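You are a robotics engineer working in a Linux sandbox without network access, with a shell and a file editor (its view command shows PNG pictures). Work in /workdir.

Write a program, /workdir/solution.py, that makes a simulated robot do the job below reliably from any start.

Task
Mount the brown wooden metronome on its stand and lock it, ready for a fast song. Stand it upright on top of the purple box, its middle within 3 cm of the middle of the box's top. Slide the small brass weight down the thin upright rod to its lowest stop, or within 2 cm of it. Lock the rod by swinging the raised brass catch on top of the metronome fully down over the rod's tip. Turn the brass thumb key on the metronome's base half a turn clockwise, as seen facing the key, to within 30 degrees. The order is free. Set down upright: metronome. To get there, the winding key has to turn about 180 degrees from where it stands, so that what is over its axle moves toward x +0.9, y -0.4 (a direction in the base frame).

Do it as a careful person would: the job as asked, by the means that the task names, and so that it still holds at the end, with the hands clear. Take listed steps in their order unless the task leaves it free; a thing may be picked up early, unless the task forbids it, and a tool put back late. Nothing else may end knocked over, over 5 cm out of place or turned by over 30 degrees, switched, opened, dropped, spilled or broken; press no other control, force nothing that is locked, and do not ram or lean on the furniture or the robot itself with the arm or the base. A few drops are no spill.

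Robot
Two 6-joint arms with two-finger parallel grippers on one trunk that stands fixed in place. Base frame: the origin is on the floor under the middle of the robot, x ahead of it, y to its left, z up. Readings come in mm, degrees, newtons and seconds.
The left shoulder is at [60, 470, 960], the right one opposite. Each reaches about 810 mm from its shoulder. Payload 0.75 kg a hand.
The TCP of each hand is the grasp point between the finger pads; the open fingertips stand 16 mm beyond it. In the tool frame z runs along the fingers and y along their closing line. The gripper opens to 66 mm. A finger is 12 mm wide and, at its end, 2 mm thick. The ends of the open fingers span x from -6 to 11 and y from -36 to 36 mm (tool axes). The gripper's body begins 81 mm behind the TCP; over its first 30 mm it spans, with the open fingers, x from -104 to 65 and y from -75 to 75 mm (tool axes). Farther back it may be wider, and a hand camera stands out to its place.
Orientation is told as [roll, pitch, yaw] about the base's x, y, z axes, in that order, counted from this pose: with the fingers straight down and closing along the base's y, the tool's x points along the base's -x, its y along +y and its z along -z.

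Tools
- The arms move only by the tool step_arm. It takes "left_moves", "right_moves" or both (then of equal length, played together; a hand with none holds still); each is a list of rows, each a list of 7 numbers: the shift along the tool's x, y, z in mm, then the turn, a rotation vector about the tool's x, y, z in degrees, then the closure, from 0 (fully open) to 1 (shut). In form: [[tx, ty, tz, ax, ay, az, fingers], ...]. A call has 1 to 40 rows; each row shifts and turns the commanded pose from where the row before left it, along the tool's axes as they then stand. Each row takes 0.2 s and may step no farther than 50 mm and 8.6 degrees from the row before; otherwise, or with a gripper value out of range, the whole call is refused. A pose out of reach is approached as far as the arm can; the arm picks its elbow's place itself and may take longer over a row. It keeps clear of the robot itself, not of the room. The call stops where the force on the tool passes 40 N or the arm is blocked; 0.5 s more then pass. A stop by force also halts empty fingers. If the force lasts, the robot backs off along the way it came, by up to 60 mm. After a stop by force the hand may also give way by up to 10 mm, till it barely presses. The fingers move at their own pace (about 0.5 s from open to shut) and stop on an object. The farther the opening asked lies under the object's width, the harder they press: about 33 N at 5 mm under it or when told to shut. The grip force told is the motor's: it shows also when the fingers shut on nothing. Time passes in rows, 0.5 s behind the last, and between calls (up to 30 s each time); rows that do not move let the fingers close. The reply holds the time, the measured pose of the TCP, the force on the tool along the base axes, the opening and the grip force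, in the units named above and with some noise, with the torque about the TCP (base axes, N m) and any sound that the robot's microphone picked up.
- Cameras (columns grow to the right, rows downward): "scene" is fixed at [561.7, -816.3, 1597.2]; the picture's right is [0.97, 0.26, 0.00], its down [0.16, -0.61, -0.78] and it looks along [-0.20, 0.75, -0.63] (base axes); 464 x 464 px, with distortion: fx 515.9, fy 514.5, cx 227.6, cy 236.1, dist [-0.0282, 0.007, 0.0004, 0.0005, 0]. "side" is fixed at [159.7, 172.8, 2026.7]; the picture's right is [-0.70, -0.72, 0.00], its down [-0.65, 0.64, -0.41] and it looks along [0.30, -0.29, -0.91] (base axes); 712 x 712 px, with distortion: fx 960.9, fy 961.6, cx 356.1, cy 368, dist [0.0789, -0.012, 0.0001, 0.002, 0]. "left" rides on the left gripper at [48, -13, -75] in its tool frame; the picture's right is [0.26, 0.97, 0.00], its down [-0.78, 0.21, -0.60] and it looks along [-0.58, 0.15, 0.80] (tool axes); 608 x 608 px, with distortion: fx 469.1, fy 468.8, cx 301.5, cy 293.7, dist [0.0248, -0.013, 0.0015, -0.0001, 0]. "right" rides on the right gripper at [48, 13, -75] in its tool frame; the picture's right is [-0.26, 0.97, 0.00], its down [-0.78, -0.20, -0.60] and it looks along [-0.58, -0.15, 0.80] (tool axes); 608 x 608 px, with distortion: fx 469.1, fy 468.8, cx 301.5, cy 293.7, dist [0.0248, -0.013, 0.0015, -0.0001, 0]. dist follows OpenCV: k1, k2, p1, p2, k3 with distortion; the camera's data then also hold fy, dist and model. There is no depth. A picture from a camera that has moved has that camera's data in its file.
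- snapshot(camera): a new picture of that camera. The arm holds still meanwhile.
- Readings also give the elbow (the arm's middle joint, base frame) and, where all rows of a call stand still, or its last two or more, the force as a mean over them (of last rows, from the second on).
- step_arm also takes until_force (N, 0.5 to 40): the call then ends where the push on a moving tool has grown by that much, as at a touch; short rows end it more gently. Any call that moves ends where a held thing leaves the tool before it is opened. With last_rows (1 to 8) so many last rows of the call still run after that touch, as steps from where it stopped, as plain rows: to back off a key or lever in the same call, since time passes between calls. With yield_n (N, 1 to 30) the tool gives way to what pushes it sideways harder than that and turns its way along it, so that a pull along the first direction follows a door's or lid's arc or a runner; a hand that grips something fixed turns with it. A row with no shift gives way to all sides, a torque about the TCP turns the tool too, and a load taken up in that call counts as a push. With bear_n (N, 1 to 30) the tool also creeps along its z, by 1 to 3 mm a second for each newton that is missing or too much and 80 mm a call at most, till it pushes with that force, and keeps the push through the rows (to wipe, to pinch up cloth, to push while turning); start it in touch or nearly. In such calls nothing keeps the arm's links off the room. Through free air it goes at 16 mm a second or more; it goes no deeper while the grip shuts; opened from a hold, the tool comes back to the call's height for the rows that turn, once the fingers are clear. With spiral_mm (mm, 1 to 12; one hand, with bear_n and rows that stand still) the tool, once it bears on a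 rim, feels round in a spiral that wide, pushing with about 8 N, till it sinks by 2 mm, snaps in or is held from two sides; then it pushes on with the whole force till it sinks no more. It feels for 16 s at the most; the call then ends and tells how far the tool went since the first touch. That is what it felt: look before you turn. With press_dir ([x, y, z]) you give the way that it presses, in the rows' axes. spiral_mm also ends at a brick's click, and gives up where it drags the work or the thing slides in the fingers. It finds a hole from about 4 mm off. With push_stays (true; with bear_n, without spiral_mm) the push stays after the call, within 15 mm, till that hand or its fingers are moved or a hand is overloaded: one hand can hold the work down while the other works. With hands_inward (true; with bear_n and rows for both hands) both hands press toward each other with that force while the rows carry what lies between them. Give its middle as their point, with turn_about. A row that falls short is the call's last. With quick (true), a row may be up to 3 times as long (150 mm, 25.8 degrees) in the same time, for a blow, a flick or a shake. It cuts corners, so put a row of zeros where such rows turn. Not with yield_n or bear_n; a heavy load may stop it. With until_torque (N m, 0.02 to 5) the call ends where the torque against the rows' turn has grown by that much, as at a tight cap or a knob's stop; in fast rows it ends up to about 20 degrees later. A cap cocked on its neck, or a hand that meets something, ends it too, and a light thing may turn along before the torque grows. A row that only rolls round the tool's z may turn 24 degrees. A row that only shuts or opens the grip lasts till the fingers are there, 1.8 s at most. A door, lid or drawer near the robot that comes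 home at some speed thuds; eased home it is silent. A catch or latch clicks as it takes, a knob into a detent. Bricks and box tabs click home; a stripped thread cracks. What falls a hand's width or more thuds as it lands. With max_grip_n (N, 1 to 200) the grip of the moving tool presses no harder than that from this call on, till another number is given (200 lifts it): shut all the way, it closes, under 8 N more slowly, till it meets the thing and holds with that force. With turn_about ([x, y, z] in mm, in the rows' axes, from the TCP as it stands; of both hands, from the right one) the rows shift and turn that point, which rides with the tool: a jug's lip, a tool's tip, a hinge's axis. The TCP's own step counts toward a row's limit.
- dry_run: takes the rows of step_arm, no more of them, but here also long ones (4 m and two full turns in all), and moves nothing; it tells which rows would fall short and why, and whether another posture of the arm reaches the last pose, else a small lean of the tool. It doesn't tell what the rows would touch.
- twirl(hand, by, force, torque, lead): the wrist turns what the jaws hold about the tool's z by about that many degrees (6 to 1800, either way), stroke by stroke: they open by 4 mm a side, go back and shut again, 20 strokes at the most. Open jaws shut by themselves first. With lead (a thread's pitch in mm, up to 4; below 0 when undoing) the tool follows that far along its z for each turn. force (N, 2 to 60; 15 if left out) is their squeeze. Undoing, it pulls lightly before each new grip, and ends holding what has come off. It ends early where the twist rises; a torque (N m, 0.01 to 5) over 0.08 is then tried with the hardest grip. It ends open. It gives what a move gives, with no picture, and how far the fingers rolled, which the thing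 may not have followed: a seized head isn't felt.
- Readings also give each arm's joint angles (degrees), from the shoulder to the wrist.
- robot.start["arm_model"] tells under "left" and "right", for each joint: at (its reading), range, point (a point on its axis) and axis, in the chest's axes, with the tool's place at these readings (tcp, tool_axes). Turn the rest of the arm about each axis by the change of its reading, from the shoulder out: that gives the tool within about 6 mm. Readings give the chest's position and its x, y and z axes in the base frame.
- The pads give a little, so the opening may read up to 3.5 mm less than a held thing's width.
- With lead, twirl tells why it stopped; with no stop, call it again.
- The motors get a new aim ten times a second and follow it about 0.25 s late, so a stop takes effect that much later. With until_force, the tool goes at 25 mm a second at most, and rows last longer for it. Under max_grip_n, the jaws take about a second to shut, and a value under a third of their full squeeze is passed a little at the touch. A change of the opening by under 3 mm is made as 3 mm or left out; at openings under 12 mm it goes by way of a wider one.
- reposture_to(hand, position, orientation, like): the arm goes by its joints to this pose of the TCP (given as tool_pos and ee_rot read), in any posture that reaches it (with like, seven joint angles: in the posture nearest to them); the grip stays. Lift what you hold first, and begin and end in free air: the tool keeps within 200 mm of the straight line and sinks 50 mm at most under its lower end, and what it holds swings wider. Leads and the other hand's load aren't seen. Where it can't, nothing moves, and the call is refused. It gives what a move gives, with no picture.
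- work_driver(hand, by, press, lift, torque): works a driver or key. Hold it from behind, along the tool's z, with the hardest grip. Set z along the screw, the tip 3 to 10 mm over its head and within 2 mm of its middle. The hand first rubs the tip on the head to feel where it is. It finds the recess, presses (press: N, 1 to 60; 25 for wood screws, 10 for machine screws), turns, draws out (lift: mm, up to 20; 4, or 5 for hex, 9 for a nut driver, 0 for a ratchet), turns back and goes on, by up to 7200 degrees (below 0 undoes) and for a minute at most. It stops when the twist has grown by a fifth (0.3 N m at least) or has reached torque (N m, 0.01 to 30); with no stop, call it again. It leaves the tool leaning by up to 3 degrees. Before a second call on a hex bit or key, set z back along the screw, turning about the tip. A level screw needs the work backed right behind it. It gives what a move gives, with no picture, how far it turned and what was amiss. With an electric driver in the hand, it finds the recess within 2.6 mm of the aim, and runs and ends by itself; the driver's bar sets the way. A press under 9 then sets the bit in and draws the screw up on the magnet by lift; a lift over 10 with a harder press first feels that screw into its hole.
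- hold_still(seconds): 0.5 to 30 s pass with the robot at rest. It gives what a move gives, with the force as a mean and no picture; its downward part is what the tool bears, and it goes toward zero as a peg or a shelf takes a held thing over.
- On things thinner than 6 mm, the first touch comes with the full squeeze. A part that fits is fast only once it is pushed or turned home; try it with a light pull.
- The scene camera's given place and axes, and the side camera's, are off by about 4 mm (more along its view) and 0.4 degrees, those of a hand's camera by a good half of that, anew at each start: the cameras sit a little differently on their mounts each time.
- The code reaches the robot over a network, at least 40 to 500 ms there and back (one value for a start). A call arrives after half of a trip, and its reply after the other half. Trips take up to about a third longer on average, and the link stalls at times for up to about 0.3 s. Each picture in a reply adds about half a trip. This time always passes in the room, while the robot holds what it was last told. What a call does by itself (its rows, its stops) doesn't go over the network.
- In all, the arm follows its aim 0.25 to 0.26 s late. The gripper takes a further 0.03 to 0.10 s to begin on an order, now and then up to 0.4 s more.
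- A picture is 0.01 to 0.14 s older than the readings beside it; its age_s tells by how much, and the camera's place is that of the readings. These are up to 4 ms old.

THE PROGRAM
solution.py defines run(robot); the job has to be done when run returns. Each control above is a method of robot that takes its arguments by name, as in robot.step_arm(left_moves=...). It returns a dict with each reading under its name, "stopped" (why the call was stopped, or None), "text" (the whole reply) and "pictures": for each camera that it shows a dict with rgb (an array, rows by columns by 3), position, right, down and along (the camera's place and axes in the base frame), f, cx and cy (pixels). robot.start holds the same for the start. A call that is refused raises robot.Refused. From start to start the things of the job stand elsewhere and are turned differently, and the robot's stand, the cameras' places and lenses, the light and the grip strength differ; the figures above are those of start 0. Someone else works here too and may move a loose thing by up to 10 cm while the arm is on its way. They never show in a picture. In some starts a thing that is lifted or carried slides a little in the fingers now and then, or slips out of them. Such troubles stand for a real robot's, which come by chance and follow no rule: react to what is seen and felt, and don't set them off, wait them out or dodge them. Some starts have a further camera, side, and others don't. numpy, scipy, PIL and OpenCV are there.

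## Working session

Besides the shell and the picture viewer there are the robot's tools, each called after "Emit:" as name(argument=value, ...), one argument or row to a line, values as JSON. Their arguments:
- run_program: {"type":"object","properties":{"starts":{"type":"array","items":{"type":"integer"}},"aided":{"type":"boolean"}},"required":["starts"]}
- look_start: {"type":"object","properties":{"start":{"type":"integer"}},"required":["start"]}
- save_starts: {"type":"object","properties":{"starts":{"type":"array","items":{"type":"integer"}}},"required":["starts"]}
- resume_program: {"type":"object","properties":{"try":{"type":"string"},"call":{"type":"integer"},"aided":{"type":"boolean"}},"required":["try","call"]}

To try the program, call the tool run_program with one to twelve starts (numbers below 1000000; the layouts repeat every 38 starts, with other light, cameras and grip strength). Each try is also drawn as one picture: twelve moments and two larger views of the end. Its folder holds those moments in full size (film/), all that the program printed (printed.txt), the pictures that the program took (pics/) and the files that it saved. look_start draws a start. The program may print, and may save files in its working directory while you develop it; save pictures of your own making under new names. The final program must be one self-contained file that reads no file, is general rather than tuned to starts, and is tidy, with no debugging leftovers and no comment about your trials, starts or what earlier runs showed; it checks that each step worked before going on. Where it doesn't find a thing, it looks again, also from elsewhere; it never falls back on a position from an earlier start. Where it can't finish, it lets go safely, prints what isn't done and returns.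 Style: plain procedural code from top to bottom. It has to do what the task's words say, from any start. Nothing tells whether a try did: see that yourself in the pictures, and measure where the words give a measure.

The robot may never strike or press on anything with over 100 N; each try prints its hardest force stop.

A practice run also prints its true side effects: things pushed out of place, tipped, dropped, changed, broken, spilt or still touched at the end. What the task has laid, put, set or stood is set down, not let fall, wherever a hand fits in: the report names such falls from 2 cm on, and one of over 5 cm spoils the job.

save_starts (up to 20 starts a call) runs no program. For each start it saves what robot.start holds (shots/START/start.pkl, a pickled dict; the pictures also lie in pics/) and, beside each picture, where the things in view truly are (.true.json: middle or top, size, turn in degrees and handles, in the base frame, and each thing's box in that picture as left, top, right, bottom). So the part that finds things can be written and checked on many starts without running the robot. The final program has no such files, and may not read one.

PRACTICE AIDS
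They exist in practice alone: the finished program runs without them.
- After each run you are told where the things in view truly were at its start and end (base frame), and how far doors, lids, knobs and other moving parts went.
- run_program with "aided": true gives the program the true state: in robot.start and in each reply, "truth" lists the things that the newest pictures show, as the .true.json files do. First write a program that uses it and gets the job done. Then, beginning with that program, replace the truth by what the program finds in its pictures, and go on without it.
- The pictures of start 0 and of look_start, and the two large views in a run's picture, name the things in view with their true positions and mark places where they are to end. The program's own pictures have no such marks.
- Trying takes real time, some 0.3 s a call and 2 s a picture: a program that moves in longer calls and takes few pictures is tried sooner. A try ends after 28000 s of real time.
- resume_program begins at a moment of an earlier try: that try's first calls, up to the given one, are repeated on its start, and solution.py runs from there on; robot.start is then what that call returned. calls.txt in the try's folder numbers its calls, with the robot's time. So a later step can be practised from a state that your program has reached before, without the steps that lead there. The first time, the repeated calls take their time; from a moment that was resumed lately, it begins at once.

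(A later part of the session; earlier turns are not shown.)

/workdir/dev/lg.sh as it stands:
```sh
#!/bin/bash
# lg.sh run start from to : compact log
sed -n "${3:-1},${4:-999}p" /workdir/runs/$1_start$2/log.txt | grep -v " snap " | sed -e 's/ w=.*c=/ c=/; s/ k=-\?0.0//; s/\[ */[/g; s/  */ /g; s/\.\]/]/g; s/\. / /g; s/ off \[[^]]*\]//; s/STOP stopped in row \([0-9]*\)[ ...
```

Emit:
run_program(
  starts=[310,311,341],
  aided=true,
)

```text
start 310: the program ran to its end; ended at 283 s after 129 calls; force stops 0; side effects: none; picture: runs/059_start310/film.png
truly, at the start (base frame, mm): metronome middle [524.0, -205.0, 993.0], turned 81.0 degrees; pedal box middle [544.0, 77.0, 912.0], turned 13.0 degrees; metronome weight middle [552.0, -210.0, 1033.0], slid to 45.0 (shut 0.0, open 90.0); metronome catch middle [540.0, -208.0, 1119.0], turned to 80.0 degrees (shut 0.0, open 80.0); winding key middle [590.0, -191.0, 910.0], turned to -0.0 degrees (shut 0.0, open 360.0); metronome pendulum middle [551.0, -209.0, 1018.0], turned to 0.0 degrees (shut -28.0, open 28.0)
truly, at the end (base frame, mm): metronome middle [553.0, 63.0, 1057.0], turned -157.0 degrees; pedal box middle [554.0, 76.0, 912.0], turned 8.0 degrees; metronome weight middle [541.0, 88.0, 1053.0], slid to -0.0 (shut 0.0, open 90.0); metronome catch middle [542.0, 87.0, 1164.0], turned to -0.0 degrees (shut 0.0, open 80.0); winding key middle [505.0, 110.0, 975.0], turned to 174.2 degrees (shut 0.0, open 360.0)
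truly, parts that move: metronome weight slides from 0 (shut) to 90 (open) mm: 45 at the start, -0 to 45 on the way, -0 at the end; metronome catch turns from 0 (shut) to 80 (open) degrees: 80 at the start, -0 to 80 on the way, -0 at the end; winding key turns from 0 (shut) to 360 (open) degrees: -0 at the start, -0.3 to 174.2 on the way, 174.2 at the end; metronome pendulum turns from -28 (shut) to 28 (open) degrees: 0 at the start, -0.4 to 0.4 on the way, 0.4 at the end
The carry step did not work; looking again.
Done.

start 311: the program ran to its end; ended at 278 s after 111 calls; force stops 0; side effects: none; picture: runs/059_start311/film.png
truly, at the start (base frame, mm): metronome middle [362.0, -154.0, 993.0], turned 134.0 degrees; pedal box middle [568.0, 75.0, 912.0], turned -27.0 degrees; metronome weight middle [382.0, -134.0, 1033.0], slid to 45.0 (shut 0.0, open 90.0); metronome catch middle [374.0, -143.0, 1119.0], turned to 80.0 degrees (shut 0.0, open 80.0); winding key middle [389.0, -93.0, 910.0], turned to -0.0 degrees (shut 0.0, open 360.0); metronome pendulum middle [381.0, -135.0, 1018.0], turned to 0.0 degrees (shut -28.0, open 28.0)
truly, at the end (base frame, mm): metronome middle [578.0, 60.0, 1057.0], turned -156.0 degrees; pedal box middle [568.0, 75.0, 912.0], turned -27.0 degrees; metronome weight middle [566.0, 85.0, 1053.0], slid to -0.0 (shut 0.0, open 90.0); metronome catch middle [567.0, 84.0, 1164.0], turned to -0.0 degrees (shut 0.0, open 80.0); winding key middle [530.0, 106.0, 975.0], turned to 174.9 degrees (shut 0.0, open 360.0)
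truly, parts that move: metronome weight slides from 0 (shut) to 90 (open) mm: 45 at the start, -0 to 45 on the way, -0 at the end; metronome catch turns from 0 (shut) to 80 (open) degrees: 80 at the start, -0 to 80 on the way, -0 at the end; winding key turns from 0 (shut) to 360 (open) degrees: -0 at the start, -0 to 174.9 on the way, 174.9 at the end; metronome pendulum turns from -28 (shut) to 28 (open) degrees: 0 at the start, -0.3 to 0.4 on the way, 0.4 at the end
The metronome slipped from the hand.
The carry step did not work; looking again.
Done.

start 341: the program ran to its end; ended at 178 s after 79 calls; force stops 0; side effects: none; picture: runs/059_start341/film.png
truly, at the start (base frame, mm): metronome middle [372.0, -130.0, 993.0], turned 164.0 degrees; pedal box middle [587.0, -52.0, 912.0], turned 138.0 degrees; metronome weight middle [380.0, -103.0, 1033.0], slid to 45.0 (shut 0.0, open 90.0); metronome catch middle [377.0, -114.0, 1119.0], turned to 80.0 degrees (shut 0.0, open 80.0); winding key middle [365.0, -63.0, 910.0], turned to -0.0 degrees (shut 0.0, open 360.0); metronome pendulum middle [380.0, -104.0, 1018.0], turned to 0.0 degrees (shut -28.0, open 28.0)
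truly, at the end (base frame, mm): metronome middle [589.0, -48.0, 1057.0], turned -124.0 degrees; pedal box middle [587.0, -52.0, 912.0], turned 138.0 degrees; metronome weight middle [565.0, -33.0, 1053.0], slid to -0.0 (shut 0.0, open 90.0); metronome catch middle [566.0, -33.0, 1164.0], turned to -0.0 degrees (shut 0.0, open 80.0); winding key middle [523.0, -35.0, 975.0], turned to 178.9 degrees (shut 0.0, open 360.0)
truly, parts that move: metronome weight slides from 0 (shut) to 90 (open) mm: 45 at the start, -0 to 45 on the way, -0 at the end; metronome catch turns from 0 (shut) to 80 (open) degrees: 80 at the start, -0 to 80 on the way, -0 at the end; winding key turns from 0 (shut) to 360 (open) degrees: -0 at the start, -0.2 to 178.9 on the way, 178.9 at the end; metronome pendulum turns from -28 (shut) to 28 (open) degrees: 0 at the start, -0.4 to 0.4 on the way, 0.4 at the end
Done.
```

```bash
cd /workdir && ./mk.sh && md5sum solution.py && cat src/e_steps.py src/f_run.py
```

```text
65c03a3132b11eacf4f402a37f358748  solution.py


# ---------------------------------------------------------------- finding the things

WORK_AREA = [(x, y) for x in (330, 550) for y in (-220, 0, 220)]
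BOX_AREA = [(x, y) for x in (420, 660) for y in (-280, -60, 160, 380)]
CASE_PARTS = "base", "tower", "scale", "key", "catch"
LEAST_SCORE = {"metronome": 0.6, "box": 0.45}
DRAWN_BACK = np.array([0.0, -50, 120, 0, 105, 0])


def new_job(robot):
    job = {"robot": robot, "mean": np.zeros(len(FIRST_SPREAD)), "spread": FIRST_SPREAD.copy(), "arms": {},
           "parts": {"weight": 153.0, "catch": 80.0, "key": 0.0}, "key goal": None, "inspected": False, "failures": [],
           "box doubted": False, "rod leans": False, "lean": np.eye(4),
           "cameras": [name for name in ("scene", "side") if name in robot.start["pictures"]]}
    for hand in HANDS:
        picture, pose = robot.start["pictures"][hand], read_pose(hand, robot.start)
        arm = {"robot": robot, "hand": hand, "aim": pose, "aim_known": False, "closure": 0.0, "loaded": False,
               "clicks": 0, "side": np.zeros(6), "trail": np.zeros((2, 6)), "offsets": job["mean"][SLOTS[hand]],
               "told mount": inv(pose) @ camera_pose(picture)}
        take_reading(arm, robot.start)
        arm["camera"] = fit_mount(picture, arm["told mount"])
        job["arms"][hand] = arm
    return job


def surroundings(job, hand):
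    return obstacles_for(hand, metronome_pose(job), place_of(job, "box"))


def park(job, hand):
    """Draw an arm back, out of the other's way and of the cameras' view."""
    arm = job["arms"][hand]
    return abs(joints_of(arm) - DRAWN_BACK).max() < 8 or travel(arm, DRAWN_BACK, surroundings(job, hand))


def fixed_views(job):
    """New pictures from the fixed cameras, with the arms left out."""
    views = []
    for name in job["cameras"]:
        picture = job["robot"].snapshot(camera=name)["pictures"][name]
        views.append(prepared(picture, camera_pose(picture)))
        for arm in job["arms"].values():
            ignore_arm(views[-1], arm)
    return views


def poses_near(pose, shifts, yaws=(0,)):
    return [pose @ standing(x, y, 0, yaw) for x in shifts for y in shifts for yaw in yaws]


def find_box(views, metronome, last, places, slop=0.2):
    """The box's likeliest pose, leaving out what the metronome covers.

    A half-hidden box fits in several ways, so its last pose is kept unless another is clearly better.
    """
    model, views = shape(box_parts()), [dict(view, free=view["free"].copy(), maps={}) for view in views]
    for view in views if metronome is not None else ():
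        ignore(view, metronome, metronome_parts().values(), 3)
    rough = search_table(views, model, purple, TABLE_Z, places, range(0, 180, 15), 150, slop)
    found = best_upright(views, model, purple, poses_near(rough["pose"], (0, -14, 14, -28, 28), (0, 90)), slop)
    kept = best_upright(views, model, purple, poses_near(last, (0, -7, 7)), slop)
    as_good = kept["score"] > found["score"] - 0.15 or kept["evidence"] > 0.8 * found["evidence"]
    return dict(kept, kept=True) if as_good and kept["score"] > 0.1 else found


def find_both(job, views, slop, leans=()):
    """The likeliest poses of the metronome, on the table, on the box or fallen over, and of the box."""
    model, yaws, last = shape(metronome_parts(**job["parts"]), CASE_PARTS), range(0, 360, 15), place_of(job, "box")
    box = find_box(views, None, last, BOX_AREA, slop)
    metronome = search_table(views, model, wooden, TABLE_Z, WORK_AREA + BOX_AREA, yaws, 150, slop)
    raised = search_table(views, model, wooden, TABLE_Z + BOX_SIZE[2], [box["pose"][:2, 3]], yaws, 70, slop)
    if raised["score"] > metronome["score"] - 0.05 and level_distance(raised["pose"], box["pose"]) < 90:
        metronome = raised
    metronome["lean"], upright = np.eye(4), metronome["score"]
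    for lean in leans if upright < 0.7 else ():
        model = shape(leaning(lean, metronome_parts(**job["parts"])), CASE_PARTS)
        fallen = search_table(views, model, wooden, TABLE_Z, WORK_AREA + BOX_AREA, yaws, 150, 4)
        if fallen["score"] > max(metronome["score"], upright + 0.1):
            metronome = dict(fallen, lean=lean)
    if is_raised(metronome["pose"]) and level_distance(metronome["pose"], last) < 45:
        box = dict(metronome, pose=last, kept=True)
    else:
        box = find_box(views, metronome["pose"] @ metronome["lean"], last, BOX_AREA, slop)
    return {"metronome": metronome, "box": box}


def compare(job, views, metronome):
    """Check the believed places in each fixed camera's picture; tells whether the box is there, moved or unseen."""
    model, box = shape(metronome_parts(**job["parts"]), CASE_PARTS), place_of(job, "box")
    fits = [find_box([view], metronome, shift(*job["mean"][SLOTS[camera]], 0) @ box, [box[:2, 3]])
            for camera, view in zip(job["cameras"], views)]
    best = max(fits, key=lambda fit: fit["score"])
    agreed = [fit["score"] for camera, fit in zip(job["cameras"], fits) if confirm(job, camera, "box", fit)]
    moved = best["score"] > max([0.45] + agreed) + 0.17
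    if moved:
        believe(job, "box", best["pose"], 30, 6)
    for camera, view, fit in zip(job["cameras"], views, fits):
        if moved:
            confirm(job, camera, "box", fit)
        confirm(job, camera, "metronome", search_table([view], model, wooden, metronome[2, 3], [metronome[:2, 3]],
                                                       yaw_of(metronome) + np.array([-6, 0, 6]), 45))
    return "moved" if moved else "there" if agreed else "unseen"


def overlook(arm, azimuth):
    """Raise the hand to where its camera overlooks the table along this azimuth."""
    pose = shift(290, -270 * MIRROR[arm["hand"]], 1290) @ aimed(azimuth, 70)
    return travel(arm, postures(arm["hand"], pose)[0], [])


def survey(job):
    """Find both things with the fixed cameras; failing that, look from the hands as well."""
    for hand in HANDS:
        park(job, hand)
    fixed = fixed_views(job)
    fits = find_both(job, fixed, 0.2, [lying_pose(up) for up in UP_WHEN_LYING if job["failures"]])
    found = {name: fit for name, fit in fits.items() if fit["score"] > LEAST_SCORE[name]}
    for azimuth, hand in itertools.product((25, 65), HANDS):
        arm = job["arms"][hand]
        if len(found) < 2 and overlook(arm, azimuth * MIRROR[hand]):
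            fits = find_both(job, [hand_view(arm)], 2)
            found = {**{name: fit for name, fit in fits.items() if fit["score"] > 0.66}, **found}
            travel(arm, DRAWN_BACK, [])
    if len(found) < 2:
        print("Not found:", ", ".join(name for name in LEAST_SCORE if name not in found))
        return False
    for name, fit in found.items():
        if fit.get("kept"):
            doubt(job, name, 4, 3)
        else:
            believe(job, name, fit["pose"], 30, 6)
    job["lean"] = found["metronome"]["lean"]
    if not has_fallen(job):
        compare(job, fixed, place_of(job, "metronome"))
    return True


def inspect_box(job, arm):
    """Place the box by a hand's picture from above; tells whether that picture shows it well."""
    box, seen = place_of(job, "box"), False
    if overlook(arm, math.degrees(math.atan2(box[1, 3] + 270 * MIRROR[arm["hand"]], box[0, 3] - 290))):
        view, parts = hand_view(arm), metronome_parts(**job["parts"])
        sight(job, arm, view, "metronome", shape(parts))
        ignore(view, place_of(job, "metronome"), parts.values(), 5)
        fit = find_box([view], None, box, [box[:2, 3]], 2)
        if fit["score"] > 0.7:
            believe(job, "box", fit["pose"], 30, 6)
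            seen = sight(job, arm, view, "box", shape(box_parts())) is not None
    return travel(arm, DRAWN_BACK, []) and seen


def find_box_anew(job, first):
    """Survey again, and if that leaves the box's place vague, look from this hand and then from the other."""
    if not survey(job):
        return False
    for hand in sorted(HANDS, key=lambda hand: hand != first):
        if not is_vague(job, "box") or inspect_box(job, job["arms"][hand]):
            break
    return True


# ---------------------------------------------------------------- steps

def look(job, arm, *names):
    """The metronome's pose in a new picture from the hand; None unless the named parts can be read too."""
    view, parts = hand_view(arm), job["parts"]
    met = sight(job, arm, view, "metronome", shape(leaning(job["lean"], metronome_parts(**parts))))
    if met is not None and has_fallen(job):
        met = met @ job["lean"]
        job["lean"] = inv(place_of(job, "metronome")) @ met
    for name in names if met is not None else ():
        value = gauge(view, met, parts, name)
        if value is None:
            return None
        parts[name] += wrap(value - parts[name], 180) if name == "key" else value - parts[name]
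    return met


def approach(job, step, far=(), near=()):
    """Look from the step's far place, then from its near one until two looks agree; returns the metronome's pose."""
    arm, way = job["arms"][step["hand"]], step["way"]
    if not all(park(job, hand) for hand in HANDS if hand != step["hand"]):
        return None
    if not travel(arm, step["joints"], surroundings(job, step["hand"])):
        return None
    met = look(job, arm, *far)
    stops = way[:2]
    for _ in range(3):
        if met is None or not glide(arm, [met @ pose for pose in stops], 15):
            return None
        expected = inv(pose_of(arm)) @ metronome_pose(job)
        met, stops = look(job, arm, *near), way[1:2]
        if met is not None and agree(expected, inv(pose_of(arm)) @ met):
            return met
    return None


def agree(a, b):
    middle = shift(0, 0, 150)
    change = step_between(a @ middle, b @ middle)
    return norm(change[:3]) < 6 and norm(change[3:]) < 3


def withdraw(job, arm, stops):
    """Draw the hand back through these poses and open it."""
    doubt(job, "metronome", 3, 2)
    return glide(arm, stops, 10, free=False) and set_gap(arm, 66)


def catch_is_down(job):
    return job["parts"]["catch"] < 10


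def weight_is_down(job):
    return job["parts"]["weight"] < WEIGHT_LOWEST + 9


def key_is_turned(job):
    return job["key goal"] is not None and job["parts"]["key"] > job["key goal"] - 16


def is_mounted(job):
    metronome = place_of(job, "metronome")
    return is_raised(metronome) and level_distance(metronome, place_of(job, "box")) < 20


def close_catch(job, step):
    arm, way = job["arms"][step["hand"]], step["way"]
    met = approach(job, step, near=["catch"])
    if met is None:
        return False
    if not catch_is_down(job):
        clicks = arm["clicks"]
        if set_gap(arm, 5) and glide(arm, [met @ way[2]]) and settle(arm, met @ way[3]):
            press(arm, [met @ pose for pose in way[4:]], 4)
        above = shift(0, 0, (met @ way[2] - pose_of(arm))[2, 3] - 25) @ pose_of(arm)
        if not withdraw(job, arm, [above, met @ shift(0, 0, -25) @ way[2], met @ way[1]]):
            return False
        job["parts"]["catch"] = 0.0 if arm["clicks"] > clicks else 27.0
        met = look(job, arm) if catch_is_down(job) else look(job, arm, "catch")
        job["rod leans"] = met is not None and 14 < job["parts"]["catch"] < 38
    return met is not None and glide(arm, [met @ way[0]], 15) and catch_is_down(job)


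def centre_rod(job, step):
    """Pinch the rod upright, since the catch stops on the tip of a rod that leans."""
    arm, way = job["arms"][step["hand"]], step["way"]
    met = approach(job, step)
    if met is None:
        return False
    if set_gap(arm, 14) and settle(arm, met @ way[2], 0.8) and glide(arm, [met @ way[3]], 6) and set_gap(arm, 0):
        job["rod leans"] = False
    return set_gap(arm, 20) and withdraw(job, arm, [met @ pose for pose in way[2::-1]]) and not job["rod leans"]


def lower_weight(job, step):
    """Push the weight down unless it is there already; this also inspects the catch."""
    arm, way = job["arms"][step["hand"]], step["way"]
    met = approach(job, step, far=["weight"], near=["catch"])
    if met is None:
        return False
    if weight_is_down(job) or not catch_is_down(job):
        job["inspected"] = True
        return glide(arm, [met @ way[0]], 15)
    if set_gap(arm, 12) and settle(arm, met @ way[2]) and glide(arm, [met @ way[3]], 6):
        press(arm, [met @ way[4]], 6)
    above = shift(0, 0, 12) @ pose_of(arm)
    if not withdraw(job, arm, [above, met @ shift(0, -50, 12) @ inv(met) @ above, met @ way[0]]):
        return False
    job["inspected"] = look(job, arm, "weight", "catch") is not None
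    return job["inspected"] and weight_is_down(job)


def turn_key(job, step):
    arm, parts = job["arms"][step["hand"]], job["parts"]
    met = approach(job, step, near=["key"])
    if met is None:
        return False
    if job["key goal"] is None:
        job["key goal"] = parts["key"] + 180
    start = angle = parts["key"]
    job["inspected"] = False
    if set_gap(arm, 22) and settle(arm, met @ key_pose(-100, start)) and press(arm, [met @ key_pose(-71, start)], 6) \
            and set_gap(arm, 0) and 2 < arm["gap"] < 9:
        joints, roll = joints_of(arm), np.eye(6)[5] * MIRROR[step["hand"]]
        follow(arm, [joints + a * roll for a in np.linspace(0, job["key goal"] - start, 29)[1:]], False, 2)
        angle = start + (joints_of(arm) - joints) @ roll
    parts["key"] = angle
    if not set_gap(arm, 22) or not withdraw(job, arm, [met @ key_pose(-165, angle)]):
        return False
    return look(job, arm, "key") is not None and key_is_turned(job)


# ---------------------------------------------------------------- carrying
# A grip holds the tool's pose in the metronome's frame as it was taken, and how far that has slid down since.

def holds(arm):
    return arm["gap"] > 25


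def held_at(grip):
    return shift(0, 0, grip["slide"]) @ grip["taken"]


def hanging(arm, grip):
    return pose_of(arm) @ inv(held_at(grip))


def slide_mark(arm, taken):
    """A measure that grows as the tower slides down: by the opening on its tapered sides, else by its top's edge."""
    if abs(taken[0, 1]) > 0.7:
        return -arm["gap"] / TOWER_TAPER
    view, x = hand_view(arm), math.copysign(14.6, taken[0, 3] - 100 * taken[0, 2])
    rim = np.linspace((x, -8, 220.3), (x, 33, 220.3), 8)
    for slide in range(50, -8, -1):
        pose = pose_of(arm) @ inv(taken) @ shift(0, 0, -slide)
        if np.median(nearest_edges(view, pose, np.stack([rim[:-1], rim[1:]], 1), 5)[2]) > 0.92:
            return slide
    return None


def grasp(arm, met, way):
    return settle(arm, met @ way[2]) and press(arm, [met @ way[3]], 8) and set_gap(arm, 0) and 40 < arm["gap"] < 60


def still_held(arm, grip):
    """Tells whether the metronome is in the fingers, and notes how far it has slid."""
    mark = slide_mark(arm, grip["taken"]) if holds(arm) else None
    if mark is not None and grip["mark"] is not None:
        grip["slide"] = max(0, mark - grip["mark"])
    return holds(arm)


def rise(arm, grip, pose):
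    """Lift the held metronome until it hangs about as high as this pose."""
    for extra in (0, 6, 12):
        if (pose - hanging(arm, grip))[2, 3] < 6:
            return True
        lifted = glide(arm, [shift(0, 0, extra) @ pose @ held_at(grip)], 8, free=False, tries=2)
        if not still_held(arm, grip) or not lifted or grip["slide"] > grip["allowed"]:
            return False
    return (pose - hanging(arm, grip))[2, 3] < 10


def set_down(arm, grip, place):
    """Lower the held metronome past the height at which it should stand; tells whether something bears it."""
    pose, depth = place @ held_at(grip), 8
    for _ in range(9):
        before = pose_of(arm)
        unhindered = press(arm, [shift(0, 0, -depth) @ pose], 5)
        height = (pose_of(arm) - pose)[2, 3]
        if not holds(arm) or height < -12:
            return False
        if unhindered and depth > 8 and (before - pose_of(arm))[2, 3] < 2.5:
            break
        depth += 8 * unhindered
    if height > 45:
        return False
    arm["loaded"] = False
    press(arm, [shift(0, 0, -2) @ pose_of(arm)], 6)
    return True


def bring(job, arm, grip, goal):
    """Carry the metronome to above a place, checking the grip after lifting, before the box and at the end."""
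    here = hanging(arm, grip)
    if level_distance(here, goal) < 6 and abs(wrap(yaw_of(here) - yaw_of(goal))) < 10:
        return True
    way = carry_way(here, goal, place_of(job, "box"))
    first = way[0].copy()
    first[2, 3] = min(first[2, 3], max(here[2, 3], TABLE_Z) + HALF_WAY_UP)
    low = len(list(itertools.takewhile(lambda pose: pose[2, 3] <= TABLE_Z + HALF_WAY_UP, way)))
    if not rise(arm, grip, first):
        return False
    for leg in filter(None, (way[1:low], way[low:])):
        moved = glide(arm, [pose @ held_at(grip) for pose in leg], 25, 5, tries=2)
        if not still_held(arm, grip) or not moved or grip["slide"] > grip["allowed"]:
            return False
    return True


def deliver(job, arm, grip, goal):
    """Bring the metronome to above a place, look where it and the box now are, and make up for the difference."""
    for looked in (False, True):
        box = place_of(job, "box")
        if is_raised(goal):
            goal = standing(*box[:2, 3], goal[2, 3], yaw_of(goal))
        elif room_between(goal, box) < 8:
            return None
        if not bring(job, arm, grip, goal):
            return None
        if not looked:
            here = hanging(arm, grip)
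            believe_held(job, arm, held_at(grip), here[2, 3])
            compare(job, fixed_views(job), here)
    return goal


def footing(metronome, box, start):
    """Where the hanging metronome would stand if it were lowered; None over the edge of the box."""
    if level_distance(metronome, start) < 12:
        return start
    if room_between(metronome, box) > 12:
        return standing(*metronome[:2, 3], TABLE_Z, yaw_of(metronome))
    if level_distance(metronome, box) < 22:
        return standing(*metronome[:2, 3], TABLE_Z + BOX_SIZE[2], yaw_of(metronome))
    return None


def convey(job, arm, start, goal):
    """Take the gripped metronome to its goal, or after trouble to the first safe place; tells whether it stands."""
    grip = {"taken": inv(start) @ pose_of(arm), "slide": 0, "allowed": 10}
    grip["mark"] = slide_mark(arm, grip["taken"])
    for aim in (goal, goal, start, goal, start):
        place = deliver(job, arm, grip, aim)
        if place is None:
            place = footing(hanging(arm, grip), place_of(job, "box"), start)
        if holds(arm) and place is not None and set_down(arm, grip, place):
            believe_held(job, arm, held_at(grip), place[2, 3])
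            return True
        if not holds(arm):
            print("The metronome slipped from the hand.")
            return False
        grip["allowed"] = math.inf
    here = hanging(arm, grip)
    set_down(arm, grip, standing(*here[:2, 3], TABLE_Z, yaw_of(here)))
    return False


def carry(job, step):
    """Take the metronome to the step's goal, unless the box first has to be looked for with the arm out of the way."""
    arm, way = job["arms"][step["hand"]], step["way"]
    met = approach(job, step)
    if met is None:
        return False
    seen = inv(pose_of(arm)) @ met
    box = compare(job, fixed_views(job), met)
    met = pose_of(arm) @ seen
    job["box doubted"] = (box == "unseen" or is_vague(job, "box")) and not job["box doubted"]
    if box == "moved" or job["box doubted"]:
        return glide(arm, [met @ way[0]], 15) and find_box_anew(job, step["hand"])
    job["inspected"], stands = False, False
    if grasp(arm, met, way):
        arm["loaded"], trail = True, arm["trail"].copy()
        stands = convey(job, arm, met, step["goal"])
        arm["loaded"], arm["trail"] = False, trail
    place = place_of(job, "metronome") if stands else pose_of(arm) @ inv(way[3])
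    if not set_gap(arm, 66) or not withdraw(job, arm, [place @ pose for pose in way[2::-1]]) or not stands:
        return False
    met = look(job, arm)
    if met is None:
        return False
    compare(job, fixed_views(job), met)
    return is_mounted(job) if is_raised(step["goal"]) else level_distance(met, step["goal"]) < 40


def stand_up(job, step):
    """Take the fallen metronome by its tower and tip it back onto its base."""
    arm, way = job["arms"][step["hand"]], step["way"]
    met = approach(job, step)
    if met is None:
        return False
    if grasp(arm, met, way):
        grip = {"taken": inv(met) @ pose_of(arm), "slide": 0}
        arm["loaded"] = True
        if glide(arm, [pose @ grip["taken"] for pose in tipping_way(met, step["goal"])], 25, 8, free=False):
            set_down(arm, grip, step["goal"])
        arm["loaded"] = False
    place = pose_of(arm) @ inv(way[3])
    if not set_gap(arm, 66) or not withdraw(job, arm, [place @ pose for pose in way[2::-1]]):
        return False
    believe(job, "metronome", step["goal"], 30, 6)
    job["lean"] = np.eye(4)
    return survey(job) and not has_fallen(job)


STEPS = {"righting": stand_up, "rod": centre_rod, "catch": close_catch, "carry": carry, "weight": lower_weight,
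         "key": turn_key}


# ---------------------------------------------------------------- the job

def left_to_do(job):
    done = {"rod": not job["rod leans"], "catch": catch_is_down(job), "carry": is_mounted(job),
            "weight": weight_is_down(job) and job["inspected"], "key": key_is_turned(job)}
    return [kind for kind in done if not done[kind]]


def run(robot):
    job = new_job(robot)
    found = survey(job)
    for _ in range(24):
        if not found or not left_to_do(job) or len(job["failures"]) > 7:
            break
        key_turn = job["parts"]["key"], job["key goal"] or job["parts"]["key"] + 180
        metronome, box = metronome_pose(job), place_of(job, "box")
        if has_fallen(job):
            print("The metronome has fallen over.")
            job["key goal"] = key_turn[1]
            steps = plan_righting(metronome, box, job["failures"])
        else:
            steps = plan(metronome, box, left_to_do(job), key_turn, job["failures"])
            settings = [kind for kind in left_to_do(job) if kind != "carry"]
            if not steps and settings:
                steps = plan(metronome, box, settings, key_turn, job["failures"])
        if not steps:
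            print("Neither arm can reach what is left to do.")
            break
        if not STEPS[steps[0]["kind"]](job, steps[0]):
            print("The", steps[0]["kind"], "step did not work; looking again.")
            job["failures"].append(steps[0]["name"])
            found = survey(job)
    for hand in HANDS:
        park(job, hand)
    print("Not done: " + ", ".join(left_to_do(job)) if left_to_do(job) else "Done.")
```

```bash
cd /workdir && W=190 dev/lg.sh 059 310 40 95
```

```text
held True slide 0 mark -111 zerr 1.4 room 55
 #30 r 16r f=[-18 -9 -14] gap=48.0 z=1152 q=[32 15 70 52 68 -69] | M [428 -68 1080] y-175 t1 B [544 77] c=-0.0 p=-0.3 
held True slide 0 mark -111 zerr 1.4 room 37
compare #32 scB0.89k siB0.90k scM0.80 siM0.74 err [-5 6] [-6 7] cams [6 0 -0 -4]
 #33 r 21r f=[3 3 7] gap=47.7 z=1064 q=[32 16 86 60 59 -85] | M [426 -65 993] y-175 t0 B [544 77] c=-0.0 p=-0.3 
 #34 r 5r f=[1 -1 11] gap=47.7 z=1063 q=[32 16 87 62 58 -87] | M [426 -65 993] y-175 t0 B [544 77] c=-0.0 p=-0.3 
 #35 r 2r f=[2 0 9] gap=47.7 z=1063 q=[32 16 87 63 58 -87] | M [426 -65 993] y-175 t0 B [544 77] c=-0.0 p=-0.3 
set_down True dz 0.6
 #36 r 2r f=[2 1 5] gap=65.7 z=1060 q=[32 16 88 62 58 -87] | M [426 -65 993] y-175 t0 B [544 77] c=-0.0 p=-0.3 
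 #37 r 18r f=[15 6 0] gap=65.7 z=1034 q=[12 8 102 60 73 -102] | M [426 -65 993] y-175 t0 B [544 77] c=-0.0 p=-0.3 
 #38 r 2r f=[14 4 0] gap=65.7 z=1034 q=[12 8 102 60 73 -102] | M [426 -65 993] y-175 t0 B [544 77] c=-0.0 p=-0.3 
sight #39 0.90/782 change [-1.1 10 -0.3 0.1 0.2 0.2] at [419 -56 880 -177]
compare #41 scB0.88k siB0.91k scM0.77 siM0.87 err [-6 6] [-5 8] cams [7 0 0 -4]
PLAN carry:l20@0->box[538 83]-161(0.9) weight:l30@0(1.0) key:l0@0(1.0) | M [426 -65 993] y-175 t0 B [544 77] c=-0.0 p=-0.3
 #42 r 20r f=[7 1 7] gap=65.7 z=1102 q=[0 -50 120 -3 104 1] | M [426 -65 993] y-175 t0 B [544 77] c=-0.0 p=-0.3 
 #43 l 25r f=[-13 9 0] gap=66.0 z=1028 q=[28 13 106 85 53 -111] | M [426 -65 993] y-175 t0 B [544 77] c=-0.0 p=-0.3 
sight #44 0.88/1412 moved change [6.5 29.1 -16.4 -2.1 1.2 -1.8] at [420 -88 880 -177]
 #45 l 10r f=[-14 14 -2] gap=66.0 z=1046 q=[40 23 86 77 44 -96] | M [426 -65 993] y-175 t0 B [544 77] c=-0.0 p=-0.3 
sight #46 0.84/1888 change [2.3 -1 3.2 -0 0.1 0.1] at [413 -87 880 -179]
compare #48 scB0.88k siB0.90k scM0.78 siM0.90 err [-2 -1] [2 -5] cams [3 7 -3 2]
 #49 l 5r f=[-14 15 -3] gap=66.0 z=1067 q=[44 26 76 71 42 -86] | M [426 -65 993] y-175 t0 B [544 77] c=-0.0 p=-0.3 
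 #50 l 5r f=[-14 18 -3] gap=66.0 z=1068 q=[46 30 70 68 40 -82] | M [426 -65 993] y-175 t0 B [544 77] c=-0.0 p=-0.3 
 #51 l 2r f=[-7 10 0] gap=46.8 z=1068 q=[46 30 69 68 40 -81] | M [424 -65 993] y-175 t1 B [544 77] c=-0.0 p=0.4 
 #52 l 7r f=[1 -1 -14] gap=46.5 z=1108 q=[46 29 64 61 43 -71] | M [423 -72 1030] y-175 t7 B [544 77] c=-0.0 p=0.4 
held True slide 0.7 mark -108 zerr 6.2 room 33
 #53 l 12r f=[24 -14 0] gap=46.5 z=1158 q=[28 22 65 58 48 -67] | M [539 72 1079] y-160 t8 B [544 77] c=-0.0 p=0.3 
held True slide 0.7 mark -108 zerr 6.5 room -102
compare #55 scB0.90k siB0.75k scM0.54 siM0.65 err [-3 -1] [4 0] cams [4 7 -3 1]
 #56 l 8r f=[19 -10 12] gap=46.5 z=1139 q=[28 22 70 64 44 -74] | M [540 72 1062] y-159 t7 B [544 77] c=-0.0 p=0.3 
 #57 l 6r f=[16 -10 16] gap=46.5 z=1139 q=[28 22 71 66 44 -76] | M [540 72 1062] y-159 t7 B [544 77] c=-0.0 p=0.3 
 #58 l 2r f=[10 -5 9] gap=46.5 z=1139 q=[28 22 71 66 44 -76] | M [540 72 1062] y-159 t7 B [544 77] c=-0.0 p=0.3 
set_down True dz 5.7
 #59 l 2r f=[1 0 4] gap=65.4 z=1135 q=[28 22 72 66 43 -77] | M [545 60 1057] y-159 t0 B [544 77] c=-0.0 p=0.3 
 #60 l 16r f=[18 -6 0] gap=65.4 z=1084 q=[14 8 100 74 53 -96] | M [545 60 1057] y-159 t0 B [544 77] c=-0.0 p=0.3 
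 #61 l 2r f=[17 -6 2] gap=65.4 z=1084 q=[14 8 100 74 53 -96] | M [545 60 1057] y-159 t0 B [544 77] c=-0.0 p=0.3 
sight #62 0.87/1672 change [1.3 13.2 0.4 0 0.4 3.9] at [549 54 945 -157]
compare #64 scB0.85k siB0.95k scM0.75 siM0.88 err [-2 -2] [3 -4] cams [3 8 -4 2]
 #65 l 21r f=[7 -2 7] gap=65.4 z=1106 q=[3 -50 119 -3 104 2] | M [545 60 1057] y-159 t0 B [544 77] c=-0.0 p=0.3 
SURVEY 0.2 metronome 0.85 [541 63 945] -160 box 0.85 [542 75 880] 13 up [0 0 1] | M [545 60 1057] y-159 t0 B [544 77] c=-0.0 p=0.3
compare #67 scB0.95k siB0.88k scM0.75 siM0.88 err [-3 -2] [2 -1] cams [4 8 -4 2]
```

```bash
cd /workdir && W=190 dev/lg.sh 059 310 95 135; echo ======; W=190 dev/lg.sh 059 311 28 110
```

```text
compare #67 scB0.95k siB0.88k scM0.75 siM0.88 err [-3 -2] [2 -1] cams [4 8 -4 2]
PLAN weight:l30@0(1.0) key:l0@0(1.0) | M [545 60 1057] y-159 t0 B [544 77] c=-0.0 p=0.3
 #68 l 18r f=[-14 6 -5] gap=65.4 z=1111 q=[19 6 90 54 52 -74] | M [545 60 1057] y-159 t0 B [544 77] c=-0.0 p=0.3 
sight #69 0.85/1689 change [0 4.2 -2.3 -0.4 0.1 2 ] at [548 55 945 -157]
gauge weight 152.0 true 152.8 [152 0.6 0.78 1777 0.64 1 0.74]
 #70 l 7r f=[-16 10 -6] gap=65.4 z=1118 q=[27 14 78 47 47 -62] | M [545 60 1057] y-159 t0 B [544 77] c=-0.0 p=0.3 
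sight #71 0.86/2017 change [-0.8 0.7 -2.6 -0.3 0.1 0.4] at [549 55 945 -156]
gauge catch 0.0 true 0.0 [0 0.44 0.6 3852 0.7 1 0.42]
 #72 l 2r f=[-11 7 -4] gap=12.3 z=1119 q=[27 15 78 47 47 -62] | M [545 60 1057] y-159 t0 B [544 77] c=-0.0 p=0.3 
 #73 l 4r f=[-16 11 -7] gap=12.3 z=1126 q=[30 19 69 43 47 -56] | M [545 60 1057] y-159 t0 B [544 77] c=-0.0 p=0.3 
 #74 l 4r f=[-19 13 -8] gap=12.3 z=1126 q=[31 22 66 41 47 -54] | M [547 55 1059] y-159 t2 B [544 77] c=-0.0 p=0.3 
 #75 l 12r f=[-2 3 6] gap=12.6 z=1072 q=[31 22 76 52 38 -67] | M [548 51 1057] y-158 t0 B [544 77] c=-0.0 p=0.4 
 #76 l 16r f=[16 -7 2] gap=12.3 z=1108 q=[20 6 92 54 48 -73] | M [548 52 1057] y-158 t0 B [544 77] c=-0.0 p=-0.4 
 #77 l 2r f=[11 -6 -1] gap=66.0 z=1107 q=[20 6 92 53 48 -73] | M [548 52 1057] y-158 t0 B [544 77] c=-0.0 p=-0.4 
sight #78 0.83/1773 change [0.2 7.3 -0.4 0 -0.2 -0.8] at [552 49 945 -157]
gauge weight 108.0 true 108.0 [108 0.77 0.79 2047 0.69 1 0.83]
gauge catch 0.0 true 0.0 [0 0.36 0.6 1564 0.64 1 0.25]
PLAN carry:l10@0->box[542 74]-157(0.9) key:l0@0(1.0) | M [548 52 1057] y-158 t0 B [544 77] c=-0.0 p=-0.4
 #79 l 23r f=[2 -2 5] gap=66.0 z=1072 q=[16 9 108 -84 -53 63] | M [548 52 1057] y-158 t0 B [544 77] c=-0.0 p=-0.4 
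sight #80 0.82/1368 change [4.7 -1.4 3 0.5 -0.4 -1 ] at [551 50 945 -158]
 #81 l 8r f=[-15 9 -3] gap=66.0 z=1100 q=[25 15 93 -89 -46 76] | M [548 52 1057] y-158 t0 B [544 77] c=-0.0 p=-0.4 
sight #82 0.78/1701 change [0.7 -0.4 1.6 0.1 0 -0.5] at [551 50 945 -158]
compare #84 scB0.85k siB0.84k scM0.75 siM0.88 err [-2 -3] [3 -2] cams [3 9 -5 4]
 #85 l 6r f=[-17 11 -4] gap=66.0 z=1129 q=[29 19 81 -96 -42 86] | M [548 52 1057] y-158 t0 B [544 77] c=-0.0 p=-0.4 
 #86 l 2r f=[-17 8 -4] gap=66.0 z=1130 q=[28 20 80 -96 -42 86] | M [548 52 1057] y-158 t0 B [544 77] c=-0.0 p=-0.4 
 #87 l 5r f=[-16 12 -4] gap=66.0 z=1128 q=[31 24 74 -99 -40 90] | M [548 52 1057] y-158 t0 B [544 77] c=-0.0 p=-0.4 
 #88 l 2r f=[-8 7 1] gap=47.4 z=1129 q=[31 24 74 -99 -40 90] | M [546 51 1058] y-158 t1 B [544 77] c=-0.0 p=-0.4 
 #89 l 5r f=[0 0 -14] gap=47.4 z=1151 q=[31 24 70 -104 -41 97] | M [548 47 1080] y-158 t3 B [544 77] c=-0.0 p=-0.4 
held True slide 0 mark -110 zerr 3.3 room -110
 #90 l 4r f=[23 -14 -2] gap=47.4 z=1150 q=[29 20 76 -101 -42 93] | M [543 72 1078] y-157 t4 B [544 77] c=-0.0 p=-0.4 
held True slide 0 mark -110 zerr 5.0 room -110
compare #92 scB0.94k siB0.87k scM0.60 siM0.72 err [-2 -3] [5 0] cams [3 9 -5 4]
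======
 #21 r 8r f=[-8 -8 -6] gap=65.9 z=1090 q=[48 -28 120 -2 49 10] | M [362 -154 993] y134 t0 B [568 75] c=-0.0 p=-0.0 
sight #22 0.91/1031 moved change [2.2 3 -0.3 0.2 0.1 1.8] at [363 -155 880 135]
compare #24 scB0.87k siB0.84k scM0.85 siM0.79 err [-2 -2] [1 -1] cams [-0 7 -4 -2]
 #25 r 5r f=[-10 -7 -6] gap=65.9 z=1077 q=[46 -21 116 0 45 6] | M [362 -154 993] y134 t0 B [568 75] c=-0.0 p=-0.0 
 #26 r 8r f=[-10 -9 -6] gap=65.9 z=1075 q=[46 -11 108 1 44 5] | M [362 -154 993] y134 t0 B [568 75] c=-0.0 p=-0.0 
 #27 r 2r f=[-8 -9 -2] gap=48.1 z=1075 q=[46 -11 108 1 44 5] | M [362 -154 993] y134 t0 B [568 75] c=-0.0 p=-0.1 
 #28 r 4r f=[1 1 -15] gap=48.1 z=1093 q=[45 -11 104 1 47 5] | M [362 -153 1011] y134 t1 B [568 75] c=-0.0 p=-0.1 
held True slide 0 mark -111 zerr 1.0 room 147
 #29 r 13r f=[-16 -11 -16] gap=48.1 z=1118 q=[39 7 80 34 68 -51] | M [365 -79 1031] y177 t0 B [568 75] c=-0.0 p=-0.2 
held True slide 0 mark -111 zerr 0.3 room 67
compare #31 scB0.88k siB0.84k scM0.77 siM0.82 err [-1 -2] [0 -2] cams [-1 7 -4 -1]
 #32 r 11r f=[11 6 16] gap=48.0 z=1081 q=[39 6 88 36 61 -56] | M [366 -77 994] y177 t1 B [568 75] c=-0.0 p=-0.2 
 #33 r 5r f=[7 2 17] gap=48.0 z=1080 q=[39 6 89 38 59 -57] | M [365 -77 994] y177 t1 B [568 75] c=-0.0 p=-0.2 
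 #34 r 2r f=[-2 -4 7] gap=48.0 z=1081 q=[39 6 89 38 59 -57] | M [365 -77 994] y177 t1 B [568 75] c=-0.0 p=-0.2 
set_down True dz 0.9
 #35 r 2r f=[-1 -1 4] gap=66.0 z=1078 q=[39 6 89 38 59 -57] | M [365 -79 993] y177 t0 B [568 75] c=-0.0 p=-0.2 
 #36 r 18r f=[14 6 4] gap=66.0 z=1090 q=[18 -9 104 41 74 -74] | M [365 -79 993] y177 t0 B [568 75] c=-0.0 p=-0.2 
 #37 r 2r f=[12 6 3] gap=66.0 z=1089 q=[18 -9 104 41 74 -74] | M [365 -79 993] y177 t0 B [568 75] c=-0.0 p=-0.2 
sight #38 0.91/1065 change [1.2 6.4 -1.4 0.2 0.1 -0.1] at [366 -76 880 178]
compare #40 scB0.87k siB0.84k scM0.83 siM0.86 err [-1 -2] [2 2] cams [-1 6 -5 -2]
PLAN carry:l20@0->box[567 73]-153(0.9) weight:l30@0(1.0) key:l0@0(1.0) | M [365 -79 993] y177 t0 B [568 75] c=-0.0 p=-0.2
 #41 r 16r f=[8 1 8] gap=66.0 z=1099 q=[-1 -50 121 2 105 3] | M [365 -79 993] y177 t0 B [568 75] c=-0.0 p=-0.2 
 #42 l 25r f=[-10 9 1] gap=66.0 z=1029 q=[32 12 107 84 55 -112] | M [365 -79 993] y177 t0 B [568 75] c=-0.0 p=-0.2 
sight #43 0.91/2144 change [-28.7 2.6 18.2 3.6 -8.1 3.9] at [371 -80 880 176]
 #44 l 10r f=[-13 13 -2] gap=66.0 z=1066 q=[40 19 91 85 50 -93] | M [365 -79 993] y177 t0 B [568 75] c=-0.0 p=-0.2 
sight #45 0.86/1896 change [1 0.4 2.3 -0.1 -0.1 -0.5] at [372 -80 880 176]
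compare #47 scB0.87k siB0.84k scM0.49! siM0.88 err [2 -4] [7 -1] cams [-5 8 -8 -0]
 #48 l 5r f=[-12 15 -3] gap=66.0 z=1086 q=[44 22 82 80 48 -84] | M [365 -79 993] y177 t0 B [568 75] c=-0.0 p=-0.2 
 #49 l 5r f=[-13 16 -4] gap=66.0 z=1081 q=[46 27 76 78 46 -81] | M [365 -79 993] y177 t0 B [568 75] c=-0.0 p=-0.2 
 #50 l 2r f=[-14 15 0] gap=48.2 z=1081 q=[47 27 75 78 46 -81] | M [366 -80 993] y177 t0 B [568 75] c=-0.0 p=0.1 
 #51 l 6r f=[-1 0 -1] gap=0.0 z=1137 q=[47 24 70 73 48 -72] | M [360 -80 993] y177 t0 B [568 75] c=0.0 p=0.4 STOP5 held
held False slide 0 mark -112 zerr 56.4 room 67
 #52 l 2r f=[-1 0 -1] gap=66.0 z=1137 q=[47 24 70 73 48 -72] | M [360 -80 993] y177 t0 B [568 75] c=0.0 p=0.4 
 #53 l 18r f=[15 -10 1] gap=66.0 z=1106 q=[31 9 100 85 59 -97] | M [360 -80 993] y177 t0 B [568 75] c=0.0 p=0.4 
 #54 l 2r f=[14 -9 -1] gap=66.0 z=1106 q=[31 9 100 85 59 -97] | M [360 -80 993] y177 t0 B [568 75] c=0.0 p=0.4 
 #56 l 24r f=[7 -2 8] gap=66.0 z=1106 q=[-1 -50 119 4 105 6] | M [360 -80 993] y177 t0 B [568 75] c=0.0 p=0.4 
SURVEY 0.2 metronome 0.85 [358 -80 880] 176 box 0.86 [564 75 880] 153 up [0 0 1] | M [360 -80 993] y177 t0 B [568 75] c=0.0 p=0.4
compare #58 scB0.87k siB0.84k scM0.83 siM0.86 err [2 -4] [4 -3] cams [-5 8 -8 -0]
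PLAN carry:l10@0->box[570 71]-154(0.9) weight:l30@0(1.0) key:l0@0(1.0) | M [360 -80 993] y177 t0 B [568 75] c=0.0 p=0.4
 #59 l 30r f=[-13 7 0] gap=66.0 z=1018 q=[31 18 109 -77 -61 60] | M [360 -80 993] y177 t0 B [568 75] c=0.0 p=0.4 
sight #60 0.88/1494 change [-5.4 -2 -1.4 -0.1 0.3 1.9] at [365 -82 880 178]
 #61 l 8r f=[-12 12 -1] gap=66.0 z=1052 q=[40 20 99 -75 -51 67] | M [360 -80 993] y177 t0 B [568 75] c=0.0 p=0.4 
sight #62 0.82/1763 change [-1.2 0 1.7 -0.1 0.3 0.3] at [366 -82 880 178]
compare #64 scB0.87k siB0.84k scM0.66 siM0.84 err [3 -4] [6 -2] cams [-5 8 -8 0]
 #65 l 6r f=[-13 14 -2] gap=66.0 z=1083 q=[44 22 90 -79 -46 76] | M [360 -80 993] y177 t0 B [568 75] c=0.0 p=0.4 
 #66 l 5r f=[-13 15 -2] gap=66.0 z=1081 q=[46 26 83 -81 -44 79] | M [360 -80 993] y177 t0 B [568 75] c=0.0 p=0.4 
 #67 l 2r f=[-4 6 1] gap=46.7 z=1082 q=[47 26 83 -80 -43 79] | M [361 -81 993] y177 t0 B [568 75] c=0.0 p=0.4 
 #68 l 6r f=[-1 1 -13] gap=46.8 z=1122 q=[47 23 79 -88 -43 89] | M [360 -81 1033] y177 t1 B [568 75] c=-0.0 p=0.4 
held True slide 0 mark -108 zerr 1.0 room 67
 #69 l 2r f=[19 -18 -5] gap=46.7 z=1121 q=[45 23 80 -87 -43 88] | M [379 -67 1032] y179 t0 B [568 75] c=-0.0 p=0.3 
held True slide 0 mark -108 zerr 1.0 room 52
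 #70 l 13r f=[-21 11 -10] gap=43.7 z=1172 q=[26 23 69 -99 -37 105] | M [565 66 1076] y-154 t2 B [568 75] c=-0.0 p=0.0 
held True slide 6.9 mark -108 zerr 3.4 room -121
compare #72 scB0.59k siB0.13k! scM0.55 siM0.35! err [3 -4] [3 -1] cams [-5 8 -8 0]
 #73 l 7r f=[12 -6 7] gap=43.7 z=1155 q=[26 23 74 -91 -36 96] | M [567 68 1059] y-154 t3 B [568 75] c=-0.0 p=0.0 
 #74 l 5r f=[14 -8 11] gap=43.6 z=1154 q=[26 23 74 -88 -36 93] | M [566 68 1059] y-154 t2 B [568 75] c=-0.0 p=0.0 
 #75 l 2r f=[0 0 5] gap=43.7 z=1154 q=[26 23 74 -88 -36 93] | M [566 68 1059] y-154 t2 B [568 75] c=-0.0 p=0.0 
set_down True dz 2.2
 #76 l 2r f=[0 0 2] gap=65.8 z=1154 q=[26 23 74 -88 -36 93] | M [568 65 1057] y-154 t0 B [568 75] c=-0.0 p=0.0 
 #77 l 18r f=[17 -5 -2] gap=65.8 z=1083 q=[13 9 108 -76 -49 69] | M [568 65 1057] y-154 t0 B [568 75] c=-0.0 p=0.0 
 #78 l 2r f=[14 -6 -1] gap=65.8 z=1083 q=[13 9 108 -76 -49 69] | M [568 65 1057] y-154 t0 B [568 75] c=-0.0 p=0.0 
sight #79 0.91/1554 change [-1 0.7 -0.1 -0.1 -0.2 -0.4] at [577 64 945 -154]
```

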